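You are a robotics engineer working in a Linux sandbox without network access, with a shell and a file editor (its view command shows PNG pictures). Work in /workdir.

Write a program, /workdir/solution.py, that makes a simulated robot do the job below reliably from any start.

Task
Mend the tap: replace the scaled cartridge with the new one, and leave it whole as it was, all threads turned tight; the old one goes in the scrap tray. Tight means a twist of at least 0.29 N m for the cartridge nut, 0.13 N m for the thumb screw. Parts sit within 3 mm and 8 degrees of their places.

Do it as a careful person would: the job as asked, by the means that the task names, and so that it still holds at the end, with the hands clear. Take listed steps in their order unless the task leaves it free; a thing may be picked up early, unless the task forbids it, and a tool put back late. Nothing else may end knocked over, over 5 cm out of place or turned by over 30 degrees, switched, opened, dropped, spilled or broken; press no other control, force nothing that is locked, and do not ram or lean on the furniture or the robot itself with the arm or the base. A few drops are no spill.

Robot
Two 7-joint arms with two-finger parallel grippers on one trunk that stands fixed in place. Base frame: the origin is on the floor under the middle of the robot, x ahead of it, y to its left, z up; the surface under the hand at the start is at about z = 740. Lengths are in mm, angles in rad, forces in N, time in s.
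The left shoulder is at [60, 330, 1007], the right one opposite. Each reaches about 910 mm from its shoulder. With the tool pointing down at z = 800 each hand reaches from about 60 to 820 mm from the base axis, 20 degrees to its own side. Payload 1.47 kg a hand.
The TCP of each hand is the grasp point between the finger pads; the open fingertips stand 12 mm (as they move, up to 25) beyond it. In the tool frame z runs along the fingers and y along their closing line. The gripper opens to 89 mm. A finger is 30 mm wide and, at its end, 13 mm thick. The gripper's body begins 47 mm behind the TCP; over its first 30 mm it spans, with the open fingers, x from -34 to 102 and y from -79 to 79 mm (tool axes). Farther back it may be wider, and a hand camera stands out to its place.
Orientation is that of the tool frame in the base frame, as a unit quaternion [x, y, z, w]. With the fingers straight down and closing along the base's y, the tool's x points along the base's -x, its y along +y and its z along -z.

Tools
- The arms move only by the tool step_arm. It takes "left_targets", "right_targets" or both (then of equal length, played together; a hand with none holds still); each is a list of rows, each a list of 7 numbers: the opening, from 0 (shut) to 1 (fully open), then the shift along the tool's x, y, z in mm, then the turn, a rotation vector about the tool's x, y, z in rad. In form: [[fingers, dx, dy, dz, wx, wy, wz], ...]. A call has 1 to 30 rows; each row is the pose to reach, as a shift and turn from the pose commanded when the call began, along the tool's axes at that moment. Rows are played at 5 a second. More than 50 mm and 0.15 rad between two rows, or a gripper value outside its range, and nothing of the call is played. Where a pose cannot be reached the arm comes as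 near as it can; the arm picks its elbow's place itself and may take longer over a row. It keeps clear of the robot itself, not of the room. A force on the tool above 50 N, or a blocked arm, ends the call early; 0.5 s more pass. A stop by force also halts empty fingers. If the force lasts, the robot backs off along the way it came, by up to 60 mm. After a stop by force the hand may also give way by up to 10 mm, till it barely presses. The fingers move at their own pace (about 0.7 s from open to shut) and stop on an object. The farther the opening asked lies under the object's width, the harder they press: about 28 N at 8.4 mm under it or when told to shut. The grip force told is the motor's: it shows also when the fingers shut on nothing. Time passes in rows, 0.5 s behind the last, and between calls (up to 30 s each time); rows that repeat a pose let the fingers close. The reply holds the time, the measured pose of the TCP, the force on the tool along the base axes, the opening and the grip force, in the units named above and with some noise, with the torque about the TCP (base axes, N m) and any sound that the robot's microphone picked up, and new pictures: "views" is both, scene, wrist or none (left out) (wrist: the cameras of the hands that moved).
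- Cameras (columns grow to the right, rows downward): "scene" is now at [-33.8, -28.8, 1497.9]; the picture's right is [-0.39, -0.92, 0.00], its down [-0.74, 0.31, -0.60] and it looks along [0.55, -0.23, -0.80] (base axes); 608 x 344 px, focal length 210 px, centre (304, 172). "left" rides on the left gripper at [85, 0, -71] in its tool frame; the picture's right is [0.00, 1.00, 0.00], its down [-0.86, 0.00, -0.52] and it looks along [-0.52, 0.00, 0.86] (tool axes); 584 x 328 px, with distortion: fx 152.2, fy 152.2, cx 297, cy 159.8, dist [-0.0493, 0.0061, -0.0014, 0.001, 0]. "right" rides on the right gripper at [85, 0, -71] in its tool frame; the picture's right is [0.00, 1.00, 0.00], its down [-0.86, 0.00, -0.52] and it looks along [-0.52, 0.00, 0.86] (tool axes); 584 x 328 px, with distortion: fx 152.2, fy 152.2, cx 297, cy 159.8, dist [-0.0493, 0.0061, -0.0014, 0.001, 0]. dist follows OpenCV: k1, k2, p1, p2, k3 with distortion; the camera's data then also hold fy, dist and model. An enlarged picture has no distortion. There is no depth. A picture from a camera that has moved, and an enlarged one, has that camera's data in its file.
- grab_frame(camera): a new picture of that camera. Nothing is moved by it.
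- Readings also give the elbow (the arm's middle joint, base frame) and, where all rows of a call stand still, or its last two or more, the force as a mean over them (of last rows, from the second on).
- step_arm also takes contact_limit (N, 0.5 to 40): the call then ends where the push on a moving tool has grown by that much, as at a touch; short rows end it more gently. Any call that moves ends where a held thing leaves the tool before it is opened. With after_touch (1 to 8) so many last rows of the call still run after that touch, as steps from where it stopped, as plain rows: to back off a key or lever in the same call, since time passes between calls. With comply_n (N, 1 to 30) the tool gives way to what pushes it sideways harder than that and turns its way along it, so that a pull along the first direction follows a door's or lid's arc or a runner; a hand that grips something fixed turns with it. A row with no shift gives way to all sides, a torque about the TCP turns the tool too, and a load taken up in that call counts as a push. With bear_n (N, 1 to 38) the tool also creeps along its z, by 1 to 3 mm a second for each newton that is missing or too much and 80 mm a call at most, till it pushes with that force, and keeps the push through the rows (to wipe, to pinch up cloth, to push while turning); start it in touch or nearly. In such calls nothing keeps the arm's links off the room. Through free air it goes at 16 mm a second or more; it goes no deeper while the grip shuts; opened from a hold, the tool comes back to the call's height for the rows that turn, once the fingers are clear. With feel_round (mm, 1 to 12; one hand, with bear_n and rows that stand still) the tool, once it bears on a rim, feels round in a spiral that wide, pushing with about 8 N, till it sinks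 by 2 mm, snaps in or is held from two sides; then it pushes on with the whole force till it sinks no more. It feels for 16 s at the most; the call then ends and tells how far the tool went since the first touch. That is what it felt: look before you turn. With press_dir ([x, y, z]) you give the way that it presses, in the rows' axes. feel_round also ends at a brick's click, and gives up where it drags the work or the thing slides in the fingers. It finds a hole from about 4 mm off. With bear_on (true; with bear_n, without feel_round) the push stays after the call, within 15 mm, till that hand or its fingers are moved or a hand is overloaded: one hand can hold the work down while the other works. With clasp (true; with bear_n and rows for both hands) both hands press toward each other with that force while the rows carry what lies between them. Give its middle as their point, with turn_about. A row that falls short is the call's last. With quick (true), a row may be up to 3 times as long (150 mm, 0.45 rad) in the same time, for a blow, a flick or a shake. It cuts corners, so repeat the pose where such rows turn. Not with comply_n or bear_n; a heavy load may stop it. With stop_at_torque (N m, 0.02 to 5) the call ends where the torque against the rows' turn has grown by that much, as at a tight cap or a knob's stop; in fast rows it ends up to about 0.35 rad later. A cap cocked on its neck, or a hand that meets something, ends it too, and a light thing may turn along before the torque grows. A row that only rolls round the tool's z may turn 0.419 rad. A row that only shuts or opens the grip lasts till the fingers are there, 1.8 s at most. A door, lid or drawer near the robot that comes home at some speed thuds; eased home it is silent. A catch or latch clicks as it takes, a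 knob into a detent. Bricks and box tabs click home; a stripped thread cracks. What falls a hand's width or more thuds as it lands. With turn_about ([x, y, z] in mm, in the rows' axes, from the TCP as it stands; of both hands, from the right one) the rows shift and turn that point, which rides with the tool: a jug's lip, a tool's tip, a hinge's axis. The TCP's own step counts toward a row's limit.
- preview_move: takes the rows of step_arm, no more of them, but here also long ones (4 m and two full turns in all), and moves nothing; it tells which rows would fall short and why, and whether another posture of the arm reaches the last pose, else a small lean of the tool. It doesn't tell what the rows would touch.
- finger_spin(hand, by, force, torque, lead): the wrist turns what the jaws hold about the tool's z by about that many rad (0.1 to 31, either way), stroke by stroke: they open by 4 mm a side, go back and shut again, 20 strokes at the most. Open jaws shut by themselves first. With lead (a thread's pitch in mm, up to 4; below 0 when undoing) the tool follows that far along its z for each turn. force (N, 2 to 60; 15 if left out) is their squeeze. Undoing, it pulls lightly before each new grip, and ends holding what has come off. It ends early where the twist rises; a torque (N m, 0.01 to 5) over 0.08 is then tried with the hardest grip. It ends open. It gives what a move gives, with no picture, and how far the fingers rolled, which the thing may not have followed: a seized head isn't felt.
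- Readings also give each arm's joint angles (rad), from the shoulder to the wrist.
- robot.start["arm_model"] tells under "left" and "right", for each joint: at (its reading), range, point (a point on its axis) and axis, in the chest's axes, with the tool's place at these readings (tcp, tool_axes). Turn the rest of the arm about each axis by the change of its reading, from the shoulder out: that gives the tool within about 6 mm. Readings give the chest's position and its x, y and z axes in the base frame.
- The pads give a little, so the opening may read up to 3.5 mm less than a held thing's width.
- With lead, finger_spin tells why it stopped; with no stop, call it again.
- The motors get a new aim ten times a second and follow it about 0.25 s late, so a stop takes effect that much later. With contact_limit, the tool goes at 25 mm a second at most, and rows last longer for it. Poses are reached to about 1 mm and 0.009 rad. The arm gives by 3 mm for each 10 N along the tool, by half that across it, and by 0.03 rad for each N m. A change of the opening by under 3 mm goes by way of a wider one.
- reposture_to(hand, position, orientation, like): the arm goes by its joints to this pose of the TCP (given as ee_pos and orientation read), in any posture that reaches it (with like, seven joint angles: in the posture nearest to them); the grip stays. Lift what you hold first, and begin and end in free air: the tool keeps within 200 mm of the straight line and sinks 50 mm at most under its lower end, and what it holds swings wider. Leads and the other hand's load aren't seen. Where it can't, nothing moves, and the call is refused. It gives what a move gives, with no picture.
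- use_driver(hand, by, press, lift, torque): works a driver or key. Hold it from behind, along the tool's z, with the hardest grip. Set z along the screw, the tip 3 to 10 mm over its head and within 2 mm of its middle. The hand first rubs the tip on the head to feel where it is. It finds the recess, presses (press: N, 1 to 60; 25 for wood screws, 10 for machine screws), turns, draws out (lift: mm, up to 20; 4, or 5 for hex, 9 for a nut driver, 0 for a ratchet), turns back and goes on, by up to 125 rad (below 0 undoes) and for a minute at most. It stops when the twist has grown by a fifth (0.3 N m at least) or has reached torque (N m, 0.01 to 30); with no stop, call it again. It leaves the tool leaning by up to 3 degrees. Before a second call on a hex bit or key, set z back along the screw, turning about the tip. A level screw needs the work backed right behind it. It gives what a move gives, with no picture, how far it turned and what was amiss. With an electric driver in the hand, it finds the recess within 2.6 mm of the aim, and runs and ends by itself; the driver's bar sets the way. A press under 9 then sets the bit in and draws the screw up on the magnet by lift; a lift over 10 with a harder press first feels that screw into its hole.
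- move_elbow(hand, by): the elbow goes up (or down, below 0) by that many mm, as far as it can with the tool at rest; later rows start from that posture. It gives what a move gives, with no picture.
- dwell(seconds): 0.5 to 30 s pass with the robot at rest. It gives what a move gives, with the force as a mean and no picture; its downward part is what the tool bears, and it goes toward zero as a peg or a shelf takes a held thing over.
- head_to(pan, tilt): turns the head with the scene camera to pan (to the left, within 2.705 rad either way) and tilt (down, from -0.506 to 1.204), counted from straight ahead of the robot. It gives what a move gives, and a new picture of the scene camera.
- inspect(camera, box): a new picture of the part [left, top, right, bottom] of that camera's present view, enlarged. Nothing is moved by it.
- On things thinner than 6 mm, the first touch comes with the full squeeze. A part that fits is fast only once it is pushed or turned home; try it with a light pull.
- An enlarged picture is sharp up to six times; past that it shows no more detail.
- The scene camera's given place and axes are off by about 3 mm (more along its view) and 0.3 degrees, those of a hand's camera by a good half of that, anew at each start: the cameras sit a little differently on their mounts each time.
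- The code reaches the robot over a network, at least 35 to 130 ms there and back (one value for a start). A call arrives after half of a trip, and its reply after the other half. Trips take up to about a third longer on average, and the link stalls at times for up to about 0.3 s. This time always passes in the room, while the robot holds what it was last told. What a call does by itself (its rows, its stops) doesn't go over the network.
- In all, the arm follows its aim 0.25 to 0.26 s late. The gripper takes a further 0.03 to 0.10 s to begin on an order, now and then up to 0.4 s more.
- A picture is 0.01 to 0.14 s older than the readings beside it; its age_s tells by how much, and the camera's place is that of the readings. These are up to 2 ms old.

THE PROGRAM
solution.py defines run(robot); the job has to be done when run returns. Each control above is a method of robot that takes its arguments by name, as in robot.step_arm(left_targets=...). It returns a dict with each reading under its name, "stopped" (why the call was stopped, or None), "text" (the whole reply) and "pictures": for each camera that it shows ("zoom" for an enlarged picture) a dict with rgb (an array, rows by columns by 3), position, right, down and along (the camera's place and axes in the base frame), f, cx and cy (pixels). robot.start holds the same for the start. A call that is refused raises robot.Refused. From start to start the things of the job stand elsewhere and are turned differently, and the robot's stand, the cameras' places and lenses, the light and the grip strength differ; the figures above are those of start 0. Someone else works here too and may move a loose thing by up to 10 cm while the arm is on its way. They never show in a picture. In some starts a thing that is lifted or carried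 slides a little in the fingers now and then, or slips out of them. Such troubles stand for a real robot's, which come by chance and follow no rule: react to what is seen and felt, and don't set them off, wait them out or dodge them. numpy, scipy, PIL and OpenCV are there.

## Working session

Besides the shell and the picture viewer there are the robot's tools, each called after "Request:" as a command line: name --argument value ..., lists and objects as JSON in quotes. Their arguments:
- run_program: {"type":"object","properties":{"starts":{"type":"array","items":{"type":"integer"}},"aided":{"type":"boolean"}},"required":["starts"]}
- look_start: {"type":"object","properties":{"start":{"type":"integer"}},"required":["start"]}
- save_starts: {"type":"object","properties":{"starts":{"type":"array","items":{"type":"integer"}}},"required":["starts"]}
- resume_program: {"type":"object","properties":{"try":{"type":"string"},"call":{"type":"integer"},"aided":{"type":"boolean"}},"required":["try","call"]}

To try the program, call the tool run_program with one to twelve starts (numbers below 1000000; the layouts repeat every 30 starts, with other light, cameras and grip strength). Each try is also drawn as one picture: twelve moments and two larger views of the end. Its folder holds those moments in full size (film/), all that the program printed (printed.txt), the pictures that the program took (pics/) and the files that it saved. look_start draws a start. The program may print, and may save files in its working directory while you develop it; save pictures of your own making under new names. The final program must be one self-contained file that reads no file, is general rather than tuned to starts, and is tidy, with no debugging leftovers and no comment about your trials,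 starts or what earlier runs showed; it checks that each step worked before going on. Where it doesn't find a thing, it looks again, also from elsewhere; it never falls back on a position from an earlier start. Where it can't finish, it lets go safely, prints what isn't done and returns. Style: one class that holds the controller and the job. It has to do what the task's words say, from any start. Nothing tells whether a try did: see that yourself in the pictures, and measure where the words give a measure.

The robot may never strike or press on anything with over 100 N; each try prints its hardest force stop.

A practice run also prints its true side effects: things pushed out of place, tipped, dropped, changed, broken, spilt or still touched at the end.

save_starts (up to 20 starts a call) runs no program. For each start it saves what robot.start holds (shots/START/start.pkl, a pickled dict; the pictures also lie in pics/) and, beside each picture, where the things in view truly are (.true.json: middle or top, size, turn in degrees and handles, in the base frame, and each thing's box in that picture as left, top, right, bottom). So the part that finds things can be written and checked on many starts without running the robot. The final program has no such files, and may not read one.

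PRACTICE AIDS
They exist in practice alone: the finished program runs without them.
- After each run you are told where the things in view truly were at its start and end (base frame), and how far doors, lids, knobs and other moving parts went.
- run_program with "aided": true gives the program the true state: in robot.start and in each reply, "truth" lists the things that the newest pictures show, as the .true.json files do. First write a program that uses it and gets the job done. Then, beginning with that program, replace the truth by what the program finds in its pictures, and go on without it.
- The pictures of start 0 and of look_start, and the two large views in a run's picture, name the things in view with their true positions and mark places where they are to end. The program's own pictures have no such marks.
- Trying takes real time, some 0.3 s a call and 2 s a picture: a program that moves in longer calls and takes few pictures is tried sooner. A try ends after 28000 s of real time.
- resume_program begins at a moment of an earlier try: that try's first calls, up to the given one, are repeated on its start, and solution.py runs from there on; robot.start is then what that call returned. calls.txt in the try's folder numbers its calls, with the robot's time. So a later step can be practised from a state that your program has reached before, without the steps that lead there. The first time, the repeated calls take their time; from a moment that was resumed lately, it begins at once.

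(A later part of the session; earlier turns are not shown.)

Request:
run_program --starts '[2036,2037,2038,2039,2040,2041,2042,2043,2044,2045,2046,2047]'

```text
start 2036: the program ran to its end; ended at 678 s after 359 calls; force stops 0; side effects: none; picture: runs/043_start2036/film.png
truly, at the start (base frame, mm): new cartridge middle [536.0, 302.0, 773.0], turned 115.0 degrees; tap lever middle [413.0, 0.0, 873.0], turned -90.0 degrees; cover dome middle [447.0, 0.0, 846.0], turned -90.0 degrees; thumb screw middle [447.0, 0.0, 881.0], turned -90.0 degrees; scrap top [461.0, -163.0, 744.0], turned -101.0 degrees; tap kit board middle [393.0, 283.0, 754.0], turned -84.0 degrees; mixer tap middle [412.0, 0.0, 790.0], turned -90.0 degrees; scrap tray middle [461.0, -163.0, 755.0], turned -101.0 degrees; tap leaflet middle [691.0, 1.0, 873.0], turned -88.0 degrees
truly, at the end (base frame, mm): new cartridge middle [446.0, 0.0, 848.0], turned -92.0 degrees; tap lever middle [413.0, 3.0, 873.0], turned -94.0 degrees; cover dome middle [447.0, 0.0, 846.0], turned -90.0 degrees; thumb screw middle [447.0, 0.0, 881.0], turned 147.0 degrees; scaled cartridge middle [465.0, -162.0, 777.0], turned -85.0 degrees; scrap top [461.0, -163.0, 744.0], turned -101.0 degrees; clip pack middle [362.0, 590.0, 749.0], turned -86.0 degrees; brown site box right inner wall middle [354.0, 699.0, 741.0], turned to 0.0 degrees (shut 90.0, open 0.0); olive pack middle [472.0, 590.0, 749.0], turned -86.0 degrees; brown site box right wall top middle [354.0, 728.0, 741.0], turned to 0.0 degrees (shut 90.0, open 0.0); brown site box right front ear middle [272.0, 762.0, 741.0], turned to -0.0 degrees (shut 90.0, open 0.0); brown site box right outer wall middle [354.0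, 757.0, 741.0], turned to 0.0 degrees (shut 90.0, open 0.0); brown site box right back ear middle [435.0, 762.0, 741.0], turned to 0.0 degrees (shut 90.0, open 0.0)
truly, parts that move: brown site box right inner wall turns from 90 (shut) to 0 (open) degrees: 0 at the start, 0 to 0 on the way, 0 at the end; brown site box right wall top turns from 90 (shut) to 0 (open) degrees: 0 at the start, 0 to 0 on the way, 0 at the end; brown site box right outer wall turns from 90 (shut) to 0 (open) degrees: 0 at the start, 0 to 0 on the way, 0 at the end; brown site box right front ear turns from 90 (shut) to 0 (open) degrees: -0 at the start, -0 to -0 on the way, -0 at the end; brown site box right back ear turns from 90 (shut) to 0 (open) degrees: 0 at the start, 0 to 0 on the way, 0 at the end
The tap is mended.

start 2037: the program ran to its end; ended at 670 s after 363 calls; force stops 0; side effects: none; picture: runs/043_start2037/film.png
truly, at the start (base frame, mm): new cartridge middle [520.0, 234.0, 787.0], turned -104.0 degrees; tap lever middle [513.0, -50.0, 873.0], turned -90.0 degrees; cover dome middle [547.0, -50.0, 846.0], turned -90.0 degrees; thumb screw middle [547.0, -50.0, 881.0], turned -90.0 degrees; scrap top [585.0, -226.0, 744.0], turned -96.0 degrees; tap kit board middle [512.0, 180.0, 754.0], turned -82.0 degrees; mixer tap middle [512.0, -50.0, 790.0], turned -90.0 degrees; scrap tray middle [585.0, -226.0, 755.0], turned -96.0 degrees; tap leaflet middle [774.0, -143.0, 873.0], turned -88.0 degrees
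truly, at the end (base frame, mm): new cartridge middle [546.0, -49.0, 848.0], turned -88.0 degrees; tap lever middle [513.0, -50.0, 873.0], turned -88.0 degrees; cover dome middle [547.0, -50.0, 846.0], turned -90.0 degrees; thumb screw middle [547.0, -50.0, 881.0], turned 98.0 degrees; scaled cartridge middle [584.0, -229.0, 777.0], turned -96.0 degrees; scrap top [585.0, -226.0, 744.0], turned -96.0 degrees; clip pack middle [462.0, 540.0, 749.0], turned -86.0 degrees; brown site box right front ear middle [373.0, 712.0, 741.0], turned to -0.0 degrees (shut 90.0, open 0.0); brown site box right inner wall middle [454.0, 649.0, 741.0], turned to 0.0 degrees (shut 90.0, open 0.0); brown site box right wall top middle [454.0, 678.0, 741.0], turned to 0.0 degrees (shut 90.0, open 0.0); brown site box right outer wall middle [454.0, 707.0, 741.0], turned to 0.0 degrees (shut 90.0, open 0.0); olive pack middle [572.0, 540.0, 749.0], turned -86.0 degrees
truly, parts that move: brown site box right front ear turns from 90 (shut) to 0 (open) degrees: -0 at the start, -0 to -0 on the way, -0 at the end; brown site box right inner wall turns from 90 (shut) to 0 (open) degrees: 0 at the start, 0 to 0 on the way, 0 at the end; brown site box right wall top turns from 90 (shut) to 0 (open) degrees: 0 at the start, 0 to 0 on the way, 0 at the end; brown site box right outer wall turns from 90 (shut) to 0 (open) degrees: 0 at the start, 0 to 0 on the way, 0 at the end
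The tap is mended.

start 2038: the program ran to its end; ended at 676 s after 362 calls; force stops 0; side effects: none; picture: runs/043_start2038/film.png
truly, at the start (base frame, mm): new cartridge middle [461.0, 379.0, 787.0], turned 18.0 degrees; tap lever middle [513.0, 100.0, 873.0], turned -90.0 degrees; cover dome middle [547.0, 100.0, 846.0], turned -90.0 degrees; thumb screw middle [547.0, 100.0, 881.0], turned -90.0 degrees; scrap top [583.0, -155.0, 744.0], turned -115.0 degrees; tap kit board middle [492.0, 340.0, 754.0], turned -98.0 degrees; mixer tap middle [512.0, 100.0, 790.0], turned -90.0 degrees; tap leaflet middle [750.0, 211.0, 873.0], turned -80.0 degrees; scrap tray middle [583.0, -155.0, 755.0], turned -115.0 degrees
truly, at the end (base frame, mm): new cartridge middle [546.0, 100.0, 848.0], turned -89.0 degrees; tap lever middle [513.0, 100.0, 873.0], turned -89.0 degrees; cover dome middle [547.0, 100.0, 846.0], turned -91.0 degrees; thumb screw middle [547.0, 100.0, 881.0], turned 136.0 degrees; scaled cartridge middle [585.0, -156.0, 777.0], turned -89.0 degrees; scrap top [583.0, -155.0, 744.0], turned -115.0 degrees; clip pack middle [462.0, 690.0, 749.0], turned -86.0 degrees; beaded copper tee middle [393.0, -834.0, 769.0], turned -90.0 degrees
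truly, parts that move: brown site box right inner wall turns from 90 (shut) to 0 (open) degrees: 0 at the start, 0 to 0 on the way, 0 at the end
The tap is mended.

start 2039: the program ran to its end; ended at 666 s after 365 calls; force stops 0; side effects: none; picture: runs/043_start2039/film.png
truly, at the start (base frame, mm): new cartridge middle [461.0, 379.0, 787.0], turned 103.0 degrees; tap lever middle [413.0, 100.0, 873.0], turned -90.0 degrees; cover dome middle [447.0, 100.0, 846.0], turned -90.0 degrees; thumb screw middle [447.0, 100.0, 881.0], turned -90.0 degrees; scrap top [469.0, -124.0, 744.0], turned -59.0 degrees; scrap tray middle [469.0, -124.0, 755.0], turned -59.0 degrees; mixer tap middle [412.0, 100.0, 790.0], turned -90.0 degrees; tap kit board middle [426.0, 345.0, 754.0], turned -77.0 degrees
truly, at the end (base frame, mm): new cartridge middle [446.0, 100.0, 848.0], turned -91.0 degrees; tap lever middle [414.0, 100.0, 873.0], turned -91.0 degrees; cover dome middle [447.0, 100.0, 846.0], turned -90.0 degrees; thumb screw middle [447.0, 100.0, 881.0], turned -158.0 degrees; scaled cartridge middle [469.0, -123.0, 777.0], turned -79.0 degrees; scrap top [469.0, -124.0, 744.0], turned -59.0 degrees; clip pack middle [362.0, 690.0, 749.0], turned -86.0 degrees; olive pack middle [472.0, 690.0, 749.0], turned -86.0 degrees; tap kit board middle [426.0, 345.0, 754.0], turned -77.0 degrees; beaded copper tee middle [294.0, -834.0, 769.0], turned -90.0 degrees; brown site box right inner wall middle [354.0, 799.0, 741.0], turned to 0.0 degrees (shut 90.0, open 0.0); beaded copper tee middle [377.0, -834.0, 769.0], turned -90.0 degrees
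truly, parts that move: brown site box right inner wall turns from 90 (shut) to 0 (open) degrees: 0 at the start, 0 to 0 on the way, 0 at the end
The tap is mended.

start 2040: the program ran to its end; ended at 656 s after 355 calls; force stops 0; side effects: none; picture: runs/043_start2040/film.png
truly, at the start (base frame, mm): new cartridge middle [517.0, 55.0, 787.0], turned -41.0 degrees; tap lever middle [513.0, -100.0, 873.0], turned -90.0 degrees; cover dome middle [547.0, -100.0, 846.0], turned -90.0 degrees; thumb screw middle [547.0, -100.0, 881.0], turned -90.0 degrees; scrap top [562.0, -363.0, 744.0], turned -105.0 degrees; tap kit board middle [527.0, 136.0, 754.0], turned -100.0 degrees; mixer tap middle [512.0, -100.0, 790.0], turned -90.0 degrees; scrap tray middle [562.0, -363.0, 755.0], turned -105.0 degrees
truly, at the end (base frame, mm): new cartridge middle [546.0, -100.0, 848.0], turned -88.0 degrees; tap lever middle [513.0, -101.0, 873.0], turned -88.0 degrees; cover dome middle [547.0, -100.0, 846.0], turned -90.0 degrees; thumb screw middle [547.0, -100.0, 881.0], turned 13.0 degrees; scaled cartridge middle [563.0, -361.0, 777.0], turned -90.0 degrees; scrap top [562.0, -363.0, 744.0], turned -105.0 degrees; brown site box right front ear middle [372.0, 662.0, 741.0], turned to -0.0 degrees (shut 90.0, open 0.0); clip pack middle [462.0, 490.0, 749.0], turned -86.0 degrees; brown site box right inner wall middle [454.0, 599.0, 741.0], turned to 0.0 degrees (shut 90.0, open 0.0); brown site box right wall top middle [454.0, 628.0, 741.0], turned to 0.0 degrees (shut 90.0, open 0.0); brown site box right outer wall middle [454.0, 657.0, 741.0], turned to 0.0 degrees (shut 90.0, open 0.0); brown site box front wall middle [371.0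, 780.0, 741.0], turned to 0.0 degrees (shut 90.0, open 0.0); brown site box right back ear middle [535.0, 662.0, 741.0], turned to 0.0 degrees (shut 90.0, open 0.0)
truly, parts that move: brown site box right front ear turns from 90 (shut) to 0 (open) degrees: -0 at the start, -0 to -0 on the way, -0 at the end; brown site box right inner wall turns from 90 (shut) to 0 (open) degrees: 0 at the start, 0 to 0 on the way, 0 at the end; brown site box right wall top turns from 90 (shut) to 0 (open) degrees: 0 at the start, 0 to 0 on the way, 0 at the end; brown site box right outer wall turns from 90 (shut) to 0 (open) degrees: 0 at the start, 0 to 0 on the way, 0 at the end; brown site box front wall turns from 90 (shut) to 0 (open) degrees: 0 at the start, 0 to 0 on the way, 0 at the end; brown site box right back ear turns from 90 (shut) to 0 (open) degrees: 0 at the start, 0 to 0 on the way, 0 at the end
The tap is mended.

start 2041: the program ran to its end; ended at 1638 s after 913 calls; force stops 0; side effects: none; picture: runs/043_start2041/film.png
truly, at the start (base frame, mm): new cartridge middle [623.0, 206.0, 787.0], turned -179.0 degrees; tap lever middle [613.0, -50.0, 873.0], turned -90.0 degrees; cover dome middle [647.0, -50.0, 846.0], turned -90.0 degrees; thumb screw middle [647.0, -50.0, 881.0], turned -90.0 degrees; scrap top [671.0, -236.0, 744.0], turned -107.0 degrees; tap kit board middle [605.0, 182.0, 754.0], turned -60.0 degrees; mixer tap middle [612.0, -50.0, 790.0], turned -90.0 degrees
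truly, at the end (base frame, mm): new cartridge middle [646.0, -49.0, 848.0], turned -88.0 degrees; tap lever middle [613.0, -49.0, 873.0], turned -90.0 degrees; cover dome middle [647.0, -50.0, 846.0], turned -90.0 degrees; thumb screw middle [647.0, -50.0, 881.0], turned -129.0 degrees; scaled cartridge middle [670.0, -238.0, 777.0], turned -93.0 degrees; scrap top [671.0, -236.0, 744.0], turned -107.0 degrees; brown site box right front ear middle [472.0, 712.0, 741.0], turned to -0.0 degrees (shut 90.0, open 0.0); clip pack middle [562.0, 540.0, 749.0], turned -86.0 degrees
truly, parts that move: brown site box right front ear turns from 90 (shut) to 0 (open) degrees: -0 at the start, -0 to -0 on the way, -0 at the end; brown site box right inner wall turns from 90 (shut) to 0 (open) degrees: 0 at the start, 0 to 0 on the way, 0 at the end; brown site box right wall top turns from 90 (shut) to 0 (open) degrees: 0 at the start, 0 to 0 on the way, 0 at the end; brown site box right outer wall turns from 90 (shut) to 0 (open) degrees: 0 at the start, 0 to 0 on the way, 0 at the end; brown site box front wall turns from 90 (shut) to 0 (open) degrees: 0 at the start, 0 to 0 on the way, 0 at the end; brown site box right back ear turns from 90 (shut) to 0 (open) degrees: 0 at the start, 0 to 0 on the way, 0 at the end
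Trying to take off the cartridge nut: the cartridge nut slipped out of the fingers.
Trying to put the old cartridge in the scrap tray: the old cartridge slipped out of the fingers.
Trying to fasten the lever with the thumb screw: row 7 steps farther than a row can; nothing moved.
Trying to fasten the lever with the thumb screw: row 1 steps farther than a row can; nothing moved.
Trying to fasten the lever with the thumb screw: row 8 steps farther than a row can; nothing moved.
Trying to fasten the lever with the thumb screw: row 1 steps farther than a row can; nothing moved.
Trying to fasten the lever with the thumb screw: row 8 steps farther than a row can; nothing moved.
Trying to fasten the lever with the thumb screw: row 1 steps farther than a row can; nothing moved.
Trying to fasten the lever with the thumb screw: row 8 steps farther than a row can; nothing moved.
Trying to fasten the lever with the thumb screw: row 1 steps farther than a row can; nothing moved.
Trying to fasten the lever with the thumb screw: row 6 steps farther than a row can; nothing moved.
Trying to fasten the lever with the thumb screw: row 1 steps farther than a row can; nothing moved.
Trying to fasten the lever with the thumb screw: row 8 steps farther than a row can; nothing moved.
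Trying to fasten the lever with the thumb screw: row 1 steps farther than a row can; nothing moved.
Not done: fasten the lever with the thumb screw.

start 2042: the program ran to its end; ended at 1015 s after 526 calls; force stops 0; side effects: mt nut on the floor; picture: runs/043_start2042/film.png
truly, at the start (base frame, mm): new cartridge middle [312.0, 196.0, 773.0], turned 42.0 degrees; tap lever middle [413.0, 50.0, 873.0], turned -90.0 degrees; cover dome middle [447.0, 50.0, 846.0], turned -90.0 degrees; thumb screw middle [447.0, 50.0, 881.0], turned -90.0 degrees; scrap top [461.0, -140.0, 744.0], turned -104.0 degrees; mixer tap middle [412.0, 50.0, 790.0], turned -90.0 degrees; scrap tray middle [461.0, -140.0, 755.0], turned -104.0 degrees; tap kit board middle [343.0, 322.0, 754.0], turned -102.0 degrees; tap leaflet middle [654.0, -3.0, 873.0], turned -85.0 degrees
truly, at the end (base frame, mm): new cartridge middle [312.0, 196.0, 773.0], turned 42.0 degrees; tap lever middle [308.0, -83.0, 747.0], turned -93.0 degrees; cover dome middle [282.0, 109.0, 758.0], turned -82.0 degrees; thumb screw middle [290.0, 260.0, 769.0], turned 79.0 degrees; scaled cartridge middle [446.0, 50.0, 848.0], turned -90.0 degrees; scrap top [461.0, -140.0, 744.0], turned -104.0 degrees; clip pack middle [362.0, 640.0, 749.0], turned -86.0 degrees; olive pack middle [472.0, 640.0, 749.0], turned -86.0 degrees; brown site box right inner wall middle [354.0, 749.0, 741.0], turned to 0.0 degrees (shut 90.0, open 0.0); tap kit board middle [343.0, 322.0, 754.0], turned -102.0 degrees; brown site box right wall top middle [354.0, 778.0, 741.0], turned to 0.0 degrees (shut 90.0, open 0.0); brown site box right outer wall middle [354.0, 807.0, 741.0], turned to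 0.0 degrees (shut 90.0, open 0.0); brown site box right front ear middle [273.0, 812.0, 741.0], turned to -0.0 degrees (shut 90.0, open 0.0)
truly, parts that move: brown site box right inner wall turns from 90 (shut) to 0 (open) degrees: 0 at the start, 0 to 0 on the way, 0 at the end; brown site box right wall top turns from 90 (shut) to 0 (open) degrees: 0 at the start, 0 to 0 on the way, 0 at the end; brown site box right outer wall turns from 90 (shut) to 0 (open) degrees: 0 at the start, 0 to 0 on the way, 0 at the end; brown site box right front ear turns from 90 (shut) to 0 (open) degrees: -0 at the start, -0 to -0 on the way, -0 at the end
Trying to take off the cartridge nut: the cartridge nut slipped out of the fingers.
Trying to take off the cartridge nut: the cartridge nut was not found.
Trying to take off the cartridge nut: the cartridge nut was not found.
Trying to take off the cartridge nut: the cartridge nut was not found.
Trying to take off the cartridge nut: the cartridge nut was not found.
Trying to take off the cartridge nut: the cartridge nut was not found.
Trying to take off the cartridge nut: the cartridge nut was not found.
Trying to take off the cartridge nut: the cartridge nut was not found.
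Trying to take off the cartridge nut: the cartridge nut was not found.
Trying to take off the cartridge nut: the cartridge nut was not found.
Trying to take off the cartridge nut: the cartridge nut was not found.
Trying to take off the cartridge nut: the cartridge nut was not found.
Not done: take off the cartridge nut; put the old cartridge in the scrap tray; fit the new cartridge; fit the cartridge nut; fit the cover dome; fit the lever; fasten the lever with the thumb screw.

start 2043: the program ran to its end; ended at 862 s after 388 calls; force stops 0; side effects: none; picture: runs/043_start2043/film.png
truly, at the start (base frame, mm): new cartridge middle [602.0, 245.0, 787.0], turned 38.0 degrees; tap lever middle [563.0, 0.0, 873.0], turned -90.0 degrees; cover dome middle [597.0, 0.0, 846.0], turned -90.0 degrees; thumb screw middle [597.0, 0.0, 881.0], turned -90.0 degrees; scrap top [664.0, -163.0, 744.0], turned -97.0 degrees; tap kit board middle [521.0, 268.0, 754.0], turned -112.0 degrees; mixer tap middle [562.0, 0.0, 790.0], turned -90.0 degrees
truly, at the end (base frame, mm): new cartridge middle [596.0, 1.0, 848.0], turned -89.0 degrees; tap lever middle [563.0, 0.0, 873.0], turned -89.0 degrees; cover dome middle [597.0, 0.0, 846.0], turned -90.0 degrees; thumb screw middle [597.0, 0.0, 881.0], turned 102.0 degrees; scaled cartridge middle [667.0, -165.0, 777.0], turned -90.0 degrees; scrap top [664.0, -163.0, 744.0], turned -97.0 degrees; clip pack middle [512.0, 590.0, 749.0], turned -86.0 degrees; brown site box right front ear middle [422.0, 762.0, 741.0], turned to -0.0 degrees (shut 90.0, open 0.0); brown site box right inner wall middle [504.0, 699.0, 741.0], turned to 0.0 degrees (shut 90.0, open 0.0); brown site box right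 wall top middle [504.0, 728.0, 741.0], turned to 0.0 degrees (shut 90.0, open 0.0)
truly, parts that move: brown site box right front ear turns from 90 (shut) to 0 (open) degrees: -0 at the start, -0 to -0 on the way, -0 at the end; brown site box right inner wall turns from 90 (shut) to 0 (open) degrees: 0 at the start, 0 to 0 on the way, 0 at the end; brown site box right wall top turns from 90 (shut) to 0 (open) degrees: 0 at the start, 0 to 0 on the way, 0 at the end
Trying to take off the lever: the lever slipped out of the fingers.
The tap is mended.

start 2044: the program ran to its end; ended at 725 s after 378 calls; force stops 0; side effects: none; picture: runs/043_start2044/film.png
truly, at the start (base frame, mm): new cartridge middle [667.0, 213.0, 787.0], turned 147.0 degrees; tap lever middle [563.0, -100.0, 873.0], turned -90.0 degrees; cover dome middle [597.0, -100.0, 846.0], turned -90.0 degrees; thumb screw middle [597.0, -100.0, 881.0], turned -90.0 degrees; scrap top [635.0, -350.0, 744.0], turned -82.0 degrees; tap kit board middle [566.0, 185.0, 754.0], turned -111.0 degrees; mixer tap middle [562.0, -100.0, 790.0], turned -90.0 degrees
truly, at the end (base frame, mm): new cartridge middle [596.0, -100.0, 848.0], turned -90.0 degrees; tap lever middle [563.0, -98.0, 873.0], turned -92.0 degrees; cover dome middle [597.0, -100.0, 846.0], turned -90.0 degrees; thumb screw middle [597.0, -100.0, 881.0], turned 113.0 degrees; scaled cartridge middle [636.0, -349.0, 777.0], turned -87.0 degrees; scrap top [635.0, -350.0, 744.0], turned -82.0 degrees; brown site box right front ear middle [423.0, 662.0, 741.0], turned to -0.0 degrees (shut 90.0, open 0.0); clip pack middle [512.0, 490.0, 749.0], turned -86.0 degrees; brown site box right inner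 wall middle [504.0, 599.0, 741.0], turned to 0.0 degrees (shut 90.0, open 0.0); brown site box right wall top middle [504.0, 628.0, 741.0], turned to 0.0 degrees (shut 90.0, open 0.0); brown site box right outer wall middle [504.0, 657.0, 741.0], turned to 0.0 degrees (shut 90.0, open 0.0); brown site box front wall middle [421.0, 780.0, 741.0], turned to 0.0 degrees (shut 90.0, open 0.0)
truly, parts that move: brown site box right front ear turns from 90 (shut) to 0 (open) degrees: -0 at the start, -0 to -0 on the way, -0 at the end; brown site box right inner wall turns from 90 (shut) to 0 (open) degrees: 0 at the start, 0 to 0 on the way, 0 at the end; brown site box right wall top turns from 90 (shut) to 0 (open) degrees: 0 at the start, 0 to 0 on the way, 0 at the end; brown site box right outer wall turns from 90 (shut) to 0 (open) degrees: 0 at the start, 0 to 0 on the way, 0 at the end; brown site box front wall turns from 90 (shut) to 0 (open) degrees: 0 at the start, 0 to 0 on the way, 0 at the end
The tap is mended.

start 2045: the program ran to its end; ended at 688 s after 373 calls; force stops 0; side effects: none; picture: runs/043_start2045/film.png
truly, at the start (base frame, mm): new cartridge middle [384.0, 208.0, 787.0], turned -156.0 degrees; tap lever middle [413.0, -50.0, 873.0], turned -90.0 degrees; cover dome middle [447.0, -50.0, 846.0], turned -90.0 degrees; thumb screw middle [447.0, -50.0, 881.0], turned -90.0 degrees; scrap top [493.0, -294.0, 744.0], turned -73.0 degrees; mixer tap middle [412.0, -50.0, 790.0], turned -90.0 degrees; scrap tray middle [493.0, -294.0, 755.0], turned -73.0 degrees; tap kit board middle [414.0, 238.0, 754.0], turned -101.0 degrees; tap leaflet middle [700.0, -87.0, 873.0], turned -89.0 degrees
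truly, at the end (base frame, mm): new cartridge middle [446.0, -50.0, 848.0], turned -88.0 degrees; tap lever middle [413.0, -51.0, 873.0], turned -88.0 degrees; cover dome middle [447.0, -50.0, 846.0], turned -90.0 degrees; thumb screw middle [447.0, -50.0, 881.0], turned -100.0 degrees; scaled cartridge middle [502.0, -293.0, 777.0], turned -81.0 degrees; scrap top [493.0, -294.0, 744.0], turned -73.0 degrees; clip pack middle [362.0, 540.0, 749.0], turned -86.0 degrees; brown site box right inner wall middle [354.0, 649.0, 741.0], turned to 0.0 degrees (shut 90.0, open 0.0); brown site box right wall top middle [354.0, 678.0, 741.0], turned to 0.0 degrees (shut 90.0, open 0.0); olive pack middle [472.0, 540.0, 749.0], turned -86.0 degrees; brown site box right front ear middle [272.0, 712.0, 741.0], turned to -0.0 degrees (shut 90.0, open 0.0); brown site box right outer wall middle [354.0, 707.0, 741.0], turned to 0.0 degrees (shut 90.0, open 0.0); brown site box right back ear middle [435.0, 712.0, 741.0], turned to 0.0 degrees (shut 90.0, open 0.0)
truly, parts that move: brown site box right inner wall turns from 90 (shut) to 0 (open) degrees: 0 at the start, 0 to 0 on the way, 0 at the end; brown site box right wall top turns from 90 (shut) to 0 (open) degrees: 0 at the start, 0 to 0 on the way, 0 at the end; brown site box right front ear turns from 90 (shut) to 0 (open) degrees: -0 at the start, -0 to -0 on the way, -0 at the end; brown site box right outer wall turns from 90 (shut) to 0 (open) degrees: 0 at the start, 0 to 0 on the way, 0 at the end; brown site box right back ear turns from 90 (shut) to 0 (open) degrees: 0 at the start, 0 to 0 on the way, 0 at the end
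The tap is mended.

start 2046: the program ran to its end; ended at 646 s after 353 calls; force stops 0; side effects: none; picture: runs/043_start2046/film.png
truly, at the start (base frame, mm): new cartridge middle [505.0, 321.0, 787.0], turned -82.0 degrees; tap lever middle [563.0, 0.0, 873.0], turned -90.0 degrees; cover dome middle [597.0, 0.0, 846.0], turned -90.0 degrees; thumb screw middle [597.0, 0.0, 881.0], turned -90.0 degrees; scrap top [640.0, -239.0, 744.0], turned -105.0 degrees; mixer tap middle [562.0, 0.0, 790.0], turned -90.0 degrees; tap kit board middle [501.0, 240.0, 754.0], turned -92.0 degrees; scrap tray middle [640.0, -239.0, 755.0], turned -105.0 degrees
truly, at the end (base frame, mm): new cartridge middle [595.0, 0.0, 848.0], turned -90.0 degrees; tap lever middle [563.0, 0.0, 873.0], turned -89.0 degrees; cover dome middle [597.0, 0.0, 846.0], turned -90.0 degrees; thumb screw middle [597.0, 0.0, 881.0], turned 88.0 degrees; scaled cartridge middle [641.0, -240.0, 777.0], turned -99.0 degrees; scrap top [640.0, -239.0, 744.0], turned -105.0 degrees; clip pack middle [512.0, 590.0, 749.0], turned -86.0 degrees; brown site box right front ear middle [422.0, 762.0, 741.0], turned to -0.0 degrees (shut 90.0, open 0.0); brown site box right inner wall middle [504.0, 699.0, 741.0], turned to 0.0 degrees (shut 90.0, open 0.0); brown site box right wall top middle [504.0, 728.0, 741.0], turned to 0.0 degrees (shut 90.0, open 0.0)
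truly, parts that move: brown site box right front ear turns from 90 (shut) to 0 (open) degrees: -0 at the start, -0 to -0 on the way, -0 at the end; brown site box right inner wall turns from 90 (shut) to 0 (open) degrees: 0 at the start, 0 to 0 on the way, 0 at the end; brown site box right wall top turns from 90 (shut) to 0 (open) degrees: 0 at the start, 0 to 0 on the way, 0 at the end; brown site box right outer wall turns from 90 (shut) to 0 (open) degrees: 0 at the start, 0 to 0 on the way, 0 at the end
The tap is mended.

start 2047: the program ran to its end; ended at 669 s after 359 calls; force stops 0; side effects: none; picture: runs/043_start2047/film.png
truly, at the start (base frame, mm): new cartridge middle [514.0, 343.0, 773.0], turned -147.0 degrees; tap lever middle [463.0, -50.0, 873.0], turned -90.0 degrees; cover dome middle [497.0, -50.0, 846.0], turned -90.0 degrees; thumb screw middle [497.0, -50.0, 881.0], turned -90.0 degrees; scrap top [505.0, -248.0, 744.0], turned -115.0 degrees; mixer tap middle [462.0, -50.0, 790.0], turned -90.0 degrees; scrap tray middle [505.0, -248.0, 755.0], turned -115.0 degrees; tap leaflet middle [740.0, -92.0, 873.0], turned -83.0 degrees; tap kit board middle [445.0, 173.0, 754.0], turned -82.0 degrees
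truly, at the end (base frame, mm): new cartridge middle [495.0, -50.0, 848.0], turned -89.0 degrees; tap lever middle [462.0, -50.0, 873.0], turned -91.0 degrees; cover dome middle [497.0, -50.0, 846.0], turned -89.0 degrees; thumb screw middle [497.0, -50.0, 881.0], turned 98.0 degrees; scaled cartridge middle [504.0, -248.0, 777.0], turned -97.0 degrees; scrap top [505.0, -248.0, 744.0], turned -115.0 degrees; clip pack middle [412.0, 540.0, 749.0], turned -86.0 degrees; brown site box right inner wall middle [404.0, 649.0, 741.0], turned to 0.0 degrees (shut 90.0, open 0.0); brown site box right front ear middle [323.0, 712.0, 741.0], turned to -0.0 degrees (shut 90.0, open 0.0); brown site box right wall top middle [404.0, 678.0, 741.0], turned to 0.0 degrees (shut 90.0, open 0.0); brown site box right outer wall middle [404.0, 707.0, 741.0], turned to 0.0 degrees (shut 90.0, open 0.0); olive pack middle [522.0, 540.0, 749.0], turned -86.0 degrees; brown site box right back ear middle [485.0, 712.0, 741.0], turned to 0.0 degrees (shut 90.0, open 0.0)
truly, parts that move: brown site box right inner wall turns from 90 (shut) to 0 (open) degrees: 0 at the start, 0 to 0 on the way, 0 at the end; brown site box right front ear turns from 90 (shut) to 0 (open) degrees: -0 at the start, -0 to -0 on the way, -0 at the end; brown site box right wall top turns from 90 (shut) to 0 (open) degrees: 0 at the start, 0 to 0 on the way, 0 at the end; brown site box right outer wall turns from 90 (shut) to 0 (open) degrees: 0 at the start, 0 to 0 on the way, 0 at the end; brown site box right back ear turns from 90 (shut) to 0 (open) degrees: 0 at the start, 0 to 0 on the way, 0 at the end; brown site box right lid wing turns from 90 (shut) to 0 (open) degrees: 0 at the start, 0 to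 0 on the way, 0 at the end
The tap is mended.
```

View /workdir/runs/043_start2041/film.png

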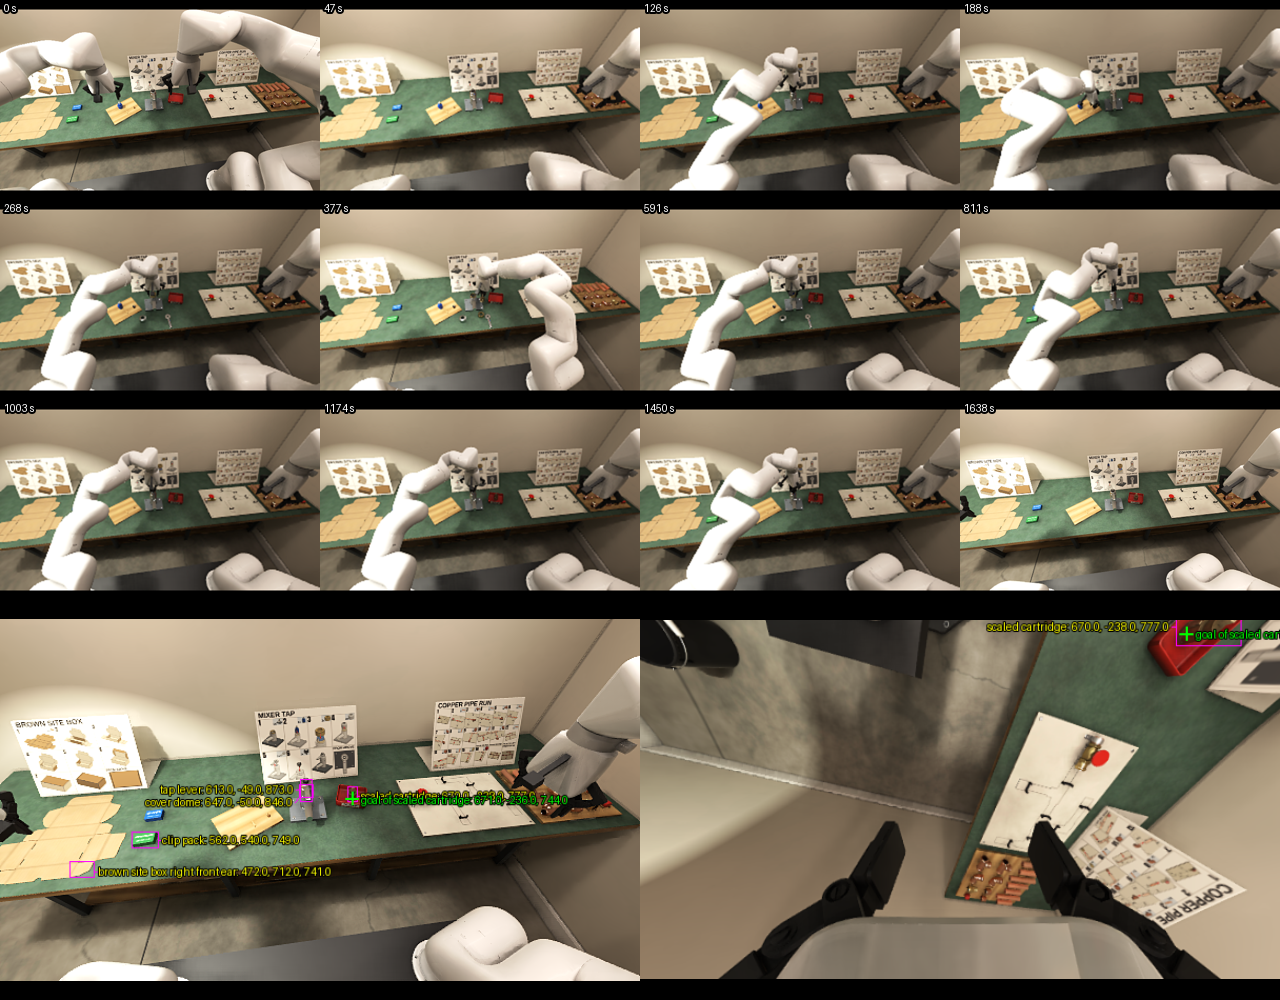

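View /workdir/runs/043_start2042/film.png

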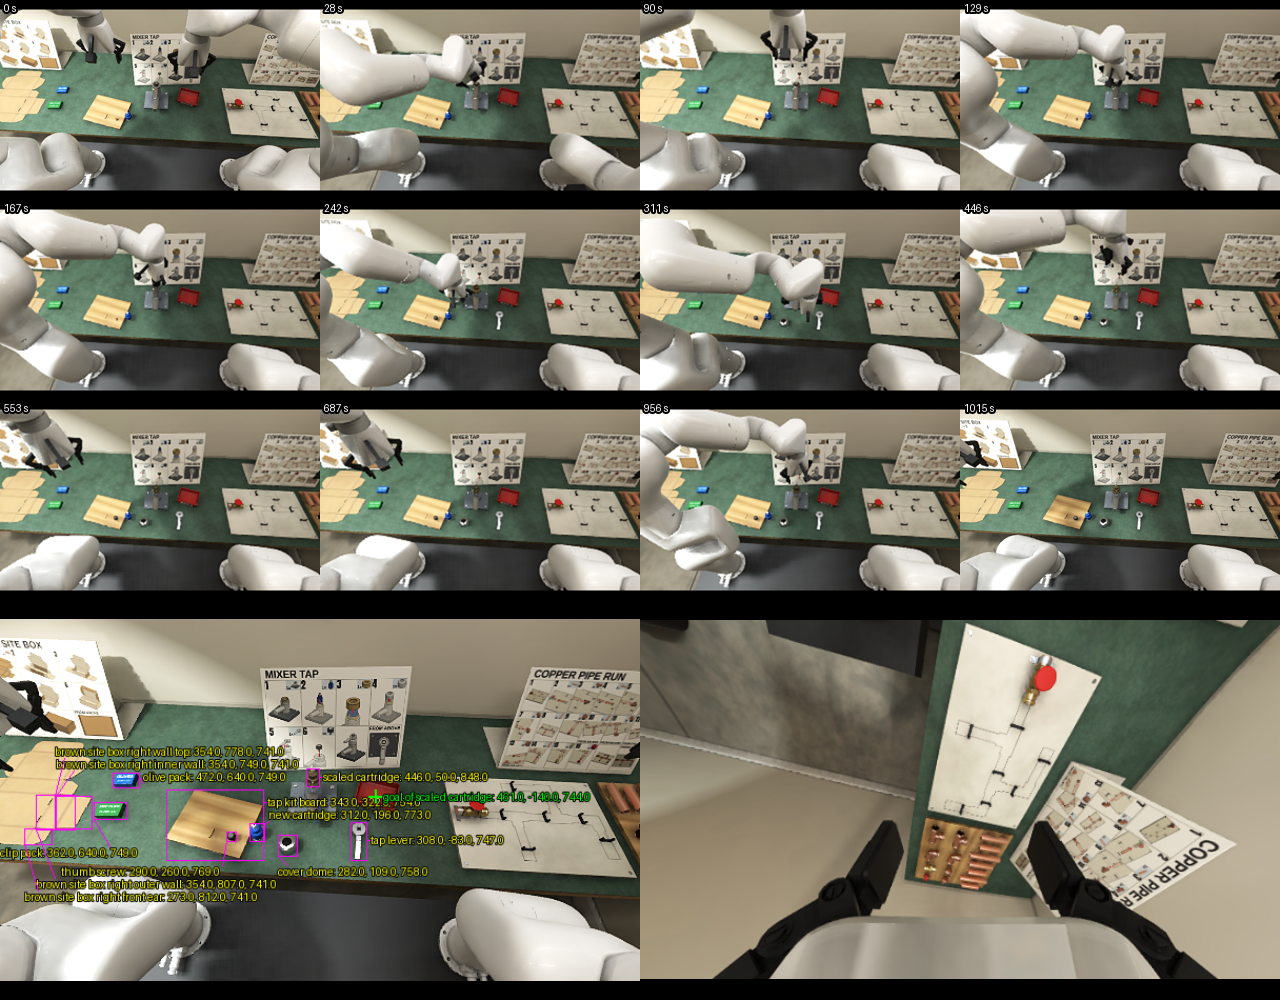

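```bash
cd /workdir; sed -n 1,135p solution.py
```

```text
"""Replace the cartridge of a mixer tap, with two arms and their hand cameras.

Lengths are in mm and angles in rad. A pose is a pair (origin, axes). Each thing has its origin in
the middle of its underside, z up its axis and x toward its key, arm or spout. A stance is a pose of
the hand as six numbers: position, tilt about the base's x and y, and a yaw that counts whole turns.
"""
from contextlib import suppress
from functools import lru_cache
from itertools import product
from types import SimpleNamespace

import cv2
import numpy as np
from scipy.optimize import least_squares
from scipy.spatial.transform import Rotation

PI = np.pi
UP = np.array([0.0, 0.0, 1.0])
FINGERS_DOWN = np.diag([-1.0, 1.0, -1.0])
FACING = np.diag([1.0, -1.0, -1.0])
FULL_OPENING = 88.7


# ---------------------------------------------------------------- geometry

def turn(vector):
    return Rotation.from_rotvec(vector).as_matrix()


def turn_y(angle):
    return turn([0, angle, 0])


def turn_z(angle):
    return turn([0, 0, angle])


def turn_of(axes):
    return Rotation.from_matrix(axes).as_rotvec()


def wrap(angle):
    return (angle + PI) % (2 * PI) - PI


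def at(point, z):
    return np.array([point[0], point[1], z], float)


def level(angle):
    return np.array([np.cos(angle), np.sin(angle), 0.0])


def bearing(vector):
    return float(np.arctan2(vector[1], vector[0]))


def apart(a, b):
    """The distance of two points as seen from above."""
    return float(np.hypot(a[0] - b[0], a[1] - b[1]))


def place(pose, points):
    return np.asarray(points, float) @ pose[1].T + pose[0]


def local(pose, points):
    return (np.asarray(points, float) - pose[0]) @ pose[1]


def chain(outer, inner):
    return place(outer, inner[0]), outer[1] @ inner[1]


def inverse(pose):
    return -pose[0] @ pose[1], pose[1].T


def raised(pose, height):
    return pose[0] + UP * height, pose[1]


def behind(tool, distance):
    return place(tool, -UP * distance), tool[1]


def spun(pose, angle):
    return pose[0], pose[1] @ turn_z(angle)


def lean(pose):
    """The angle between a thing's axis and the vertical."""
    return float(np.arccos(np.clip(pose[1][2, 2], -1, 1)))


def tilt_to(direction):
    """The least turn that takes the vertical to a direction."""
    axis = np.cross(UP, direction)
    return axis / max(np.linalg.norm(axis), 1e-9) * np.arccos(np.clip(direction[2], -1, 1))


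def righted(pose):
    return pose[0], turn(-tilt_to(pose[1][:, 2])) @ pose[1]


def pose_of(stance):
    return stance[:3].copy(), turn(at(stance[3:5], 0)) @ turn_z(stance[5]) @ FINGERS_DOWN


def stance_of(pose, near_yaw):
    tilt = tilt_to(-pose[1][:, 2])
    yaw = bearing(-(turn(-tilt) @ pose[1])[:, 0])
    return np.array([*pose[0], *tilt[:2], near_yaw + wrap(yaw - near_yaw)])


def between(start, end, stride):
    """Stances from one to another within the limits of a row; a long way begins and ends gently."""
    change = end - start
    shift, tilt = np.linalg.norm(change[:3]), np.linalg.norm(change[3:5])
    roll = abs(change[5]) + 0.5 * tilt * max(np.linalg.norm(start[3:5]), np.linalg.norm(end[3:5]))
    rolling = apart(start, end) < 0.01 and tilt < 1e-4 and shift < 6
    count = int(np.ceil(max(shift / stride, tilt / 0.1, 1.0, roll / 0.41 if rolling else np.hypot(tilt, roll) / 0.14)))
    steps = np.r_[0.5, np.ones(max(count - 1, 1)), 0.5, 0.2] if shift > 25 and stride > 10 else np.ones(count)
    return [start + change * share for share in np.cumsum(steps) / steps.sum()]


def tip_depth(opening):
    """How far the fingertips stand beyond the TCP."""
    return float(np.interp(opening, [0, 11, 22, 31, 40, 49, 58, 71, FULL_OPENING],
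                           [24.5, 25.3, 25.2, 24.9, 24.2, 23.2, 21.6, 18.5, 12.3]))


# ---------------------------------------------------------------- shapes

def grid_on(low, high, spacing):
```

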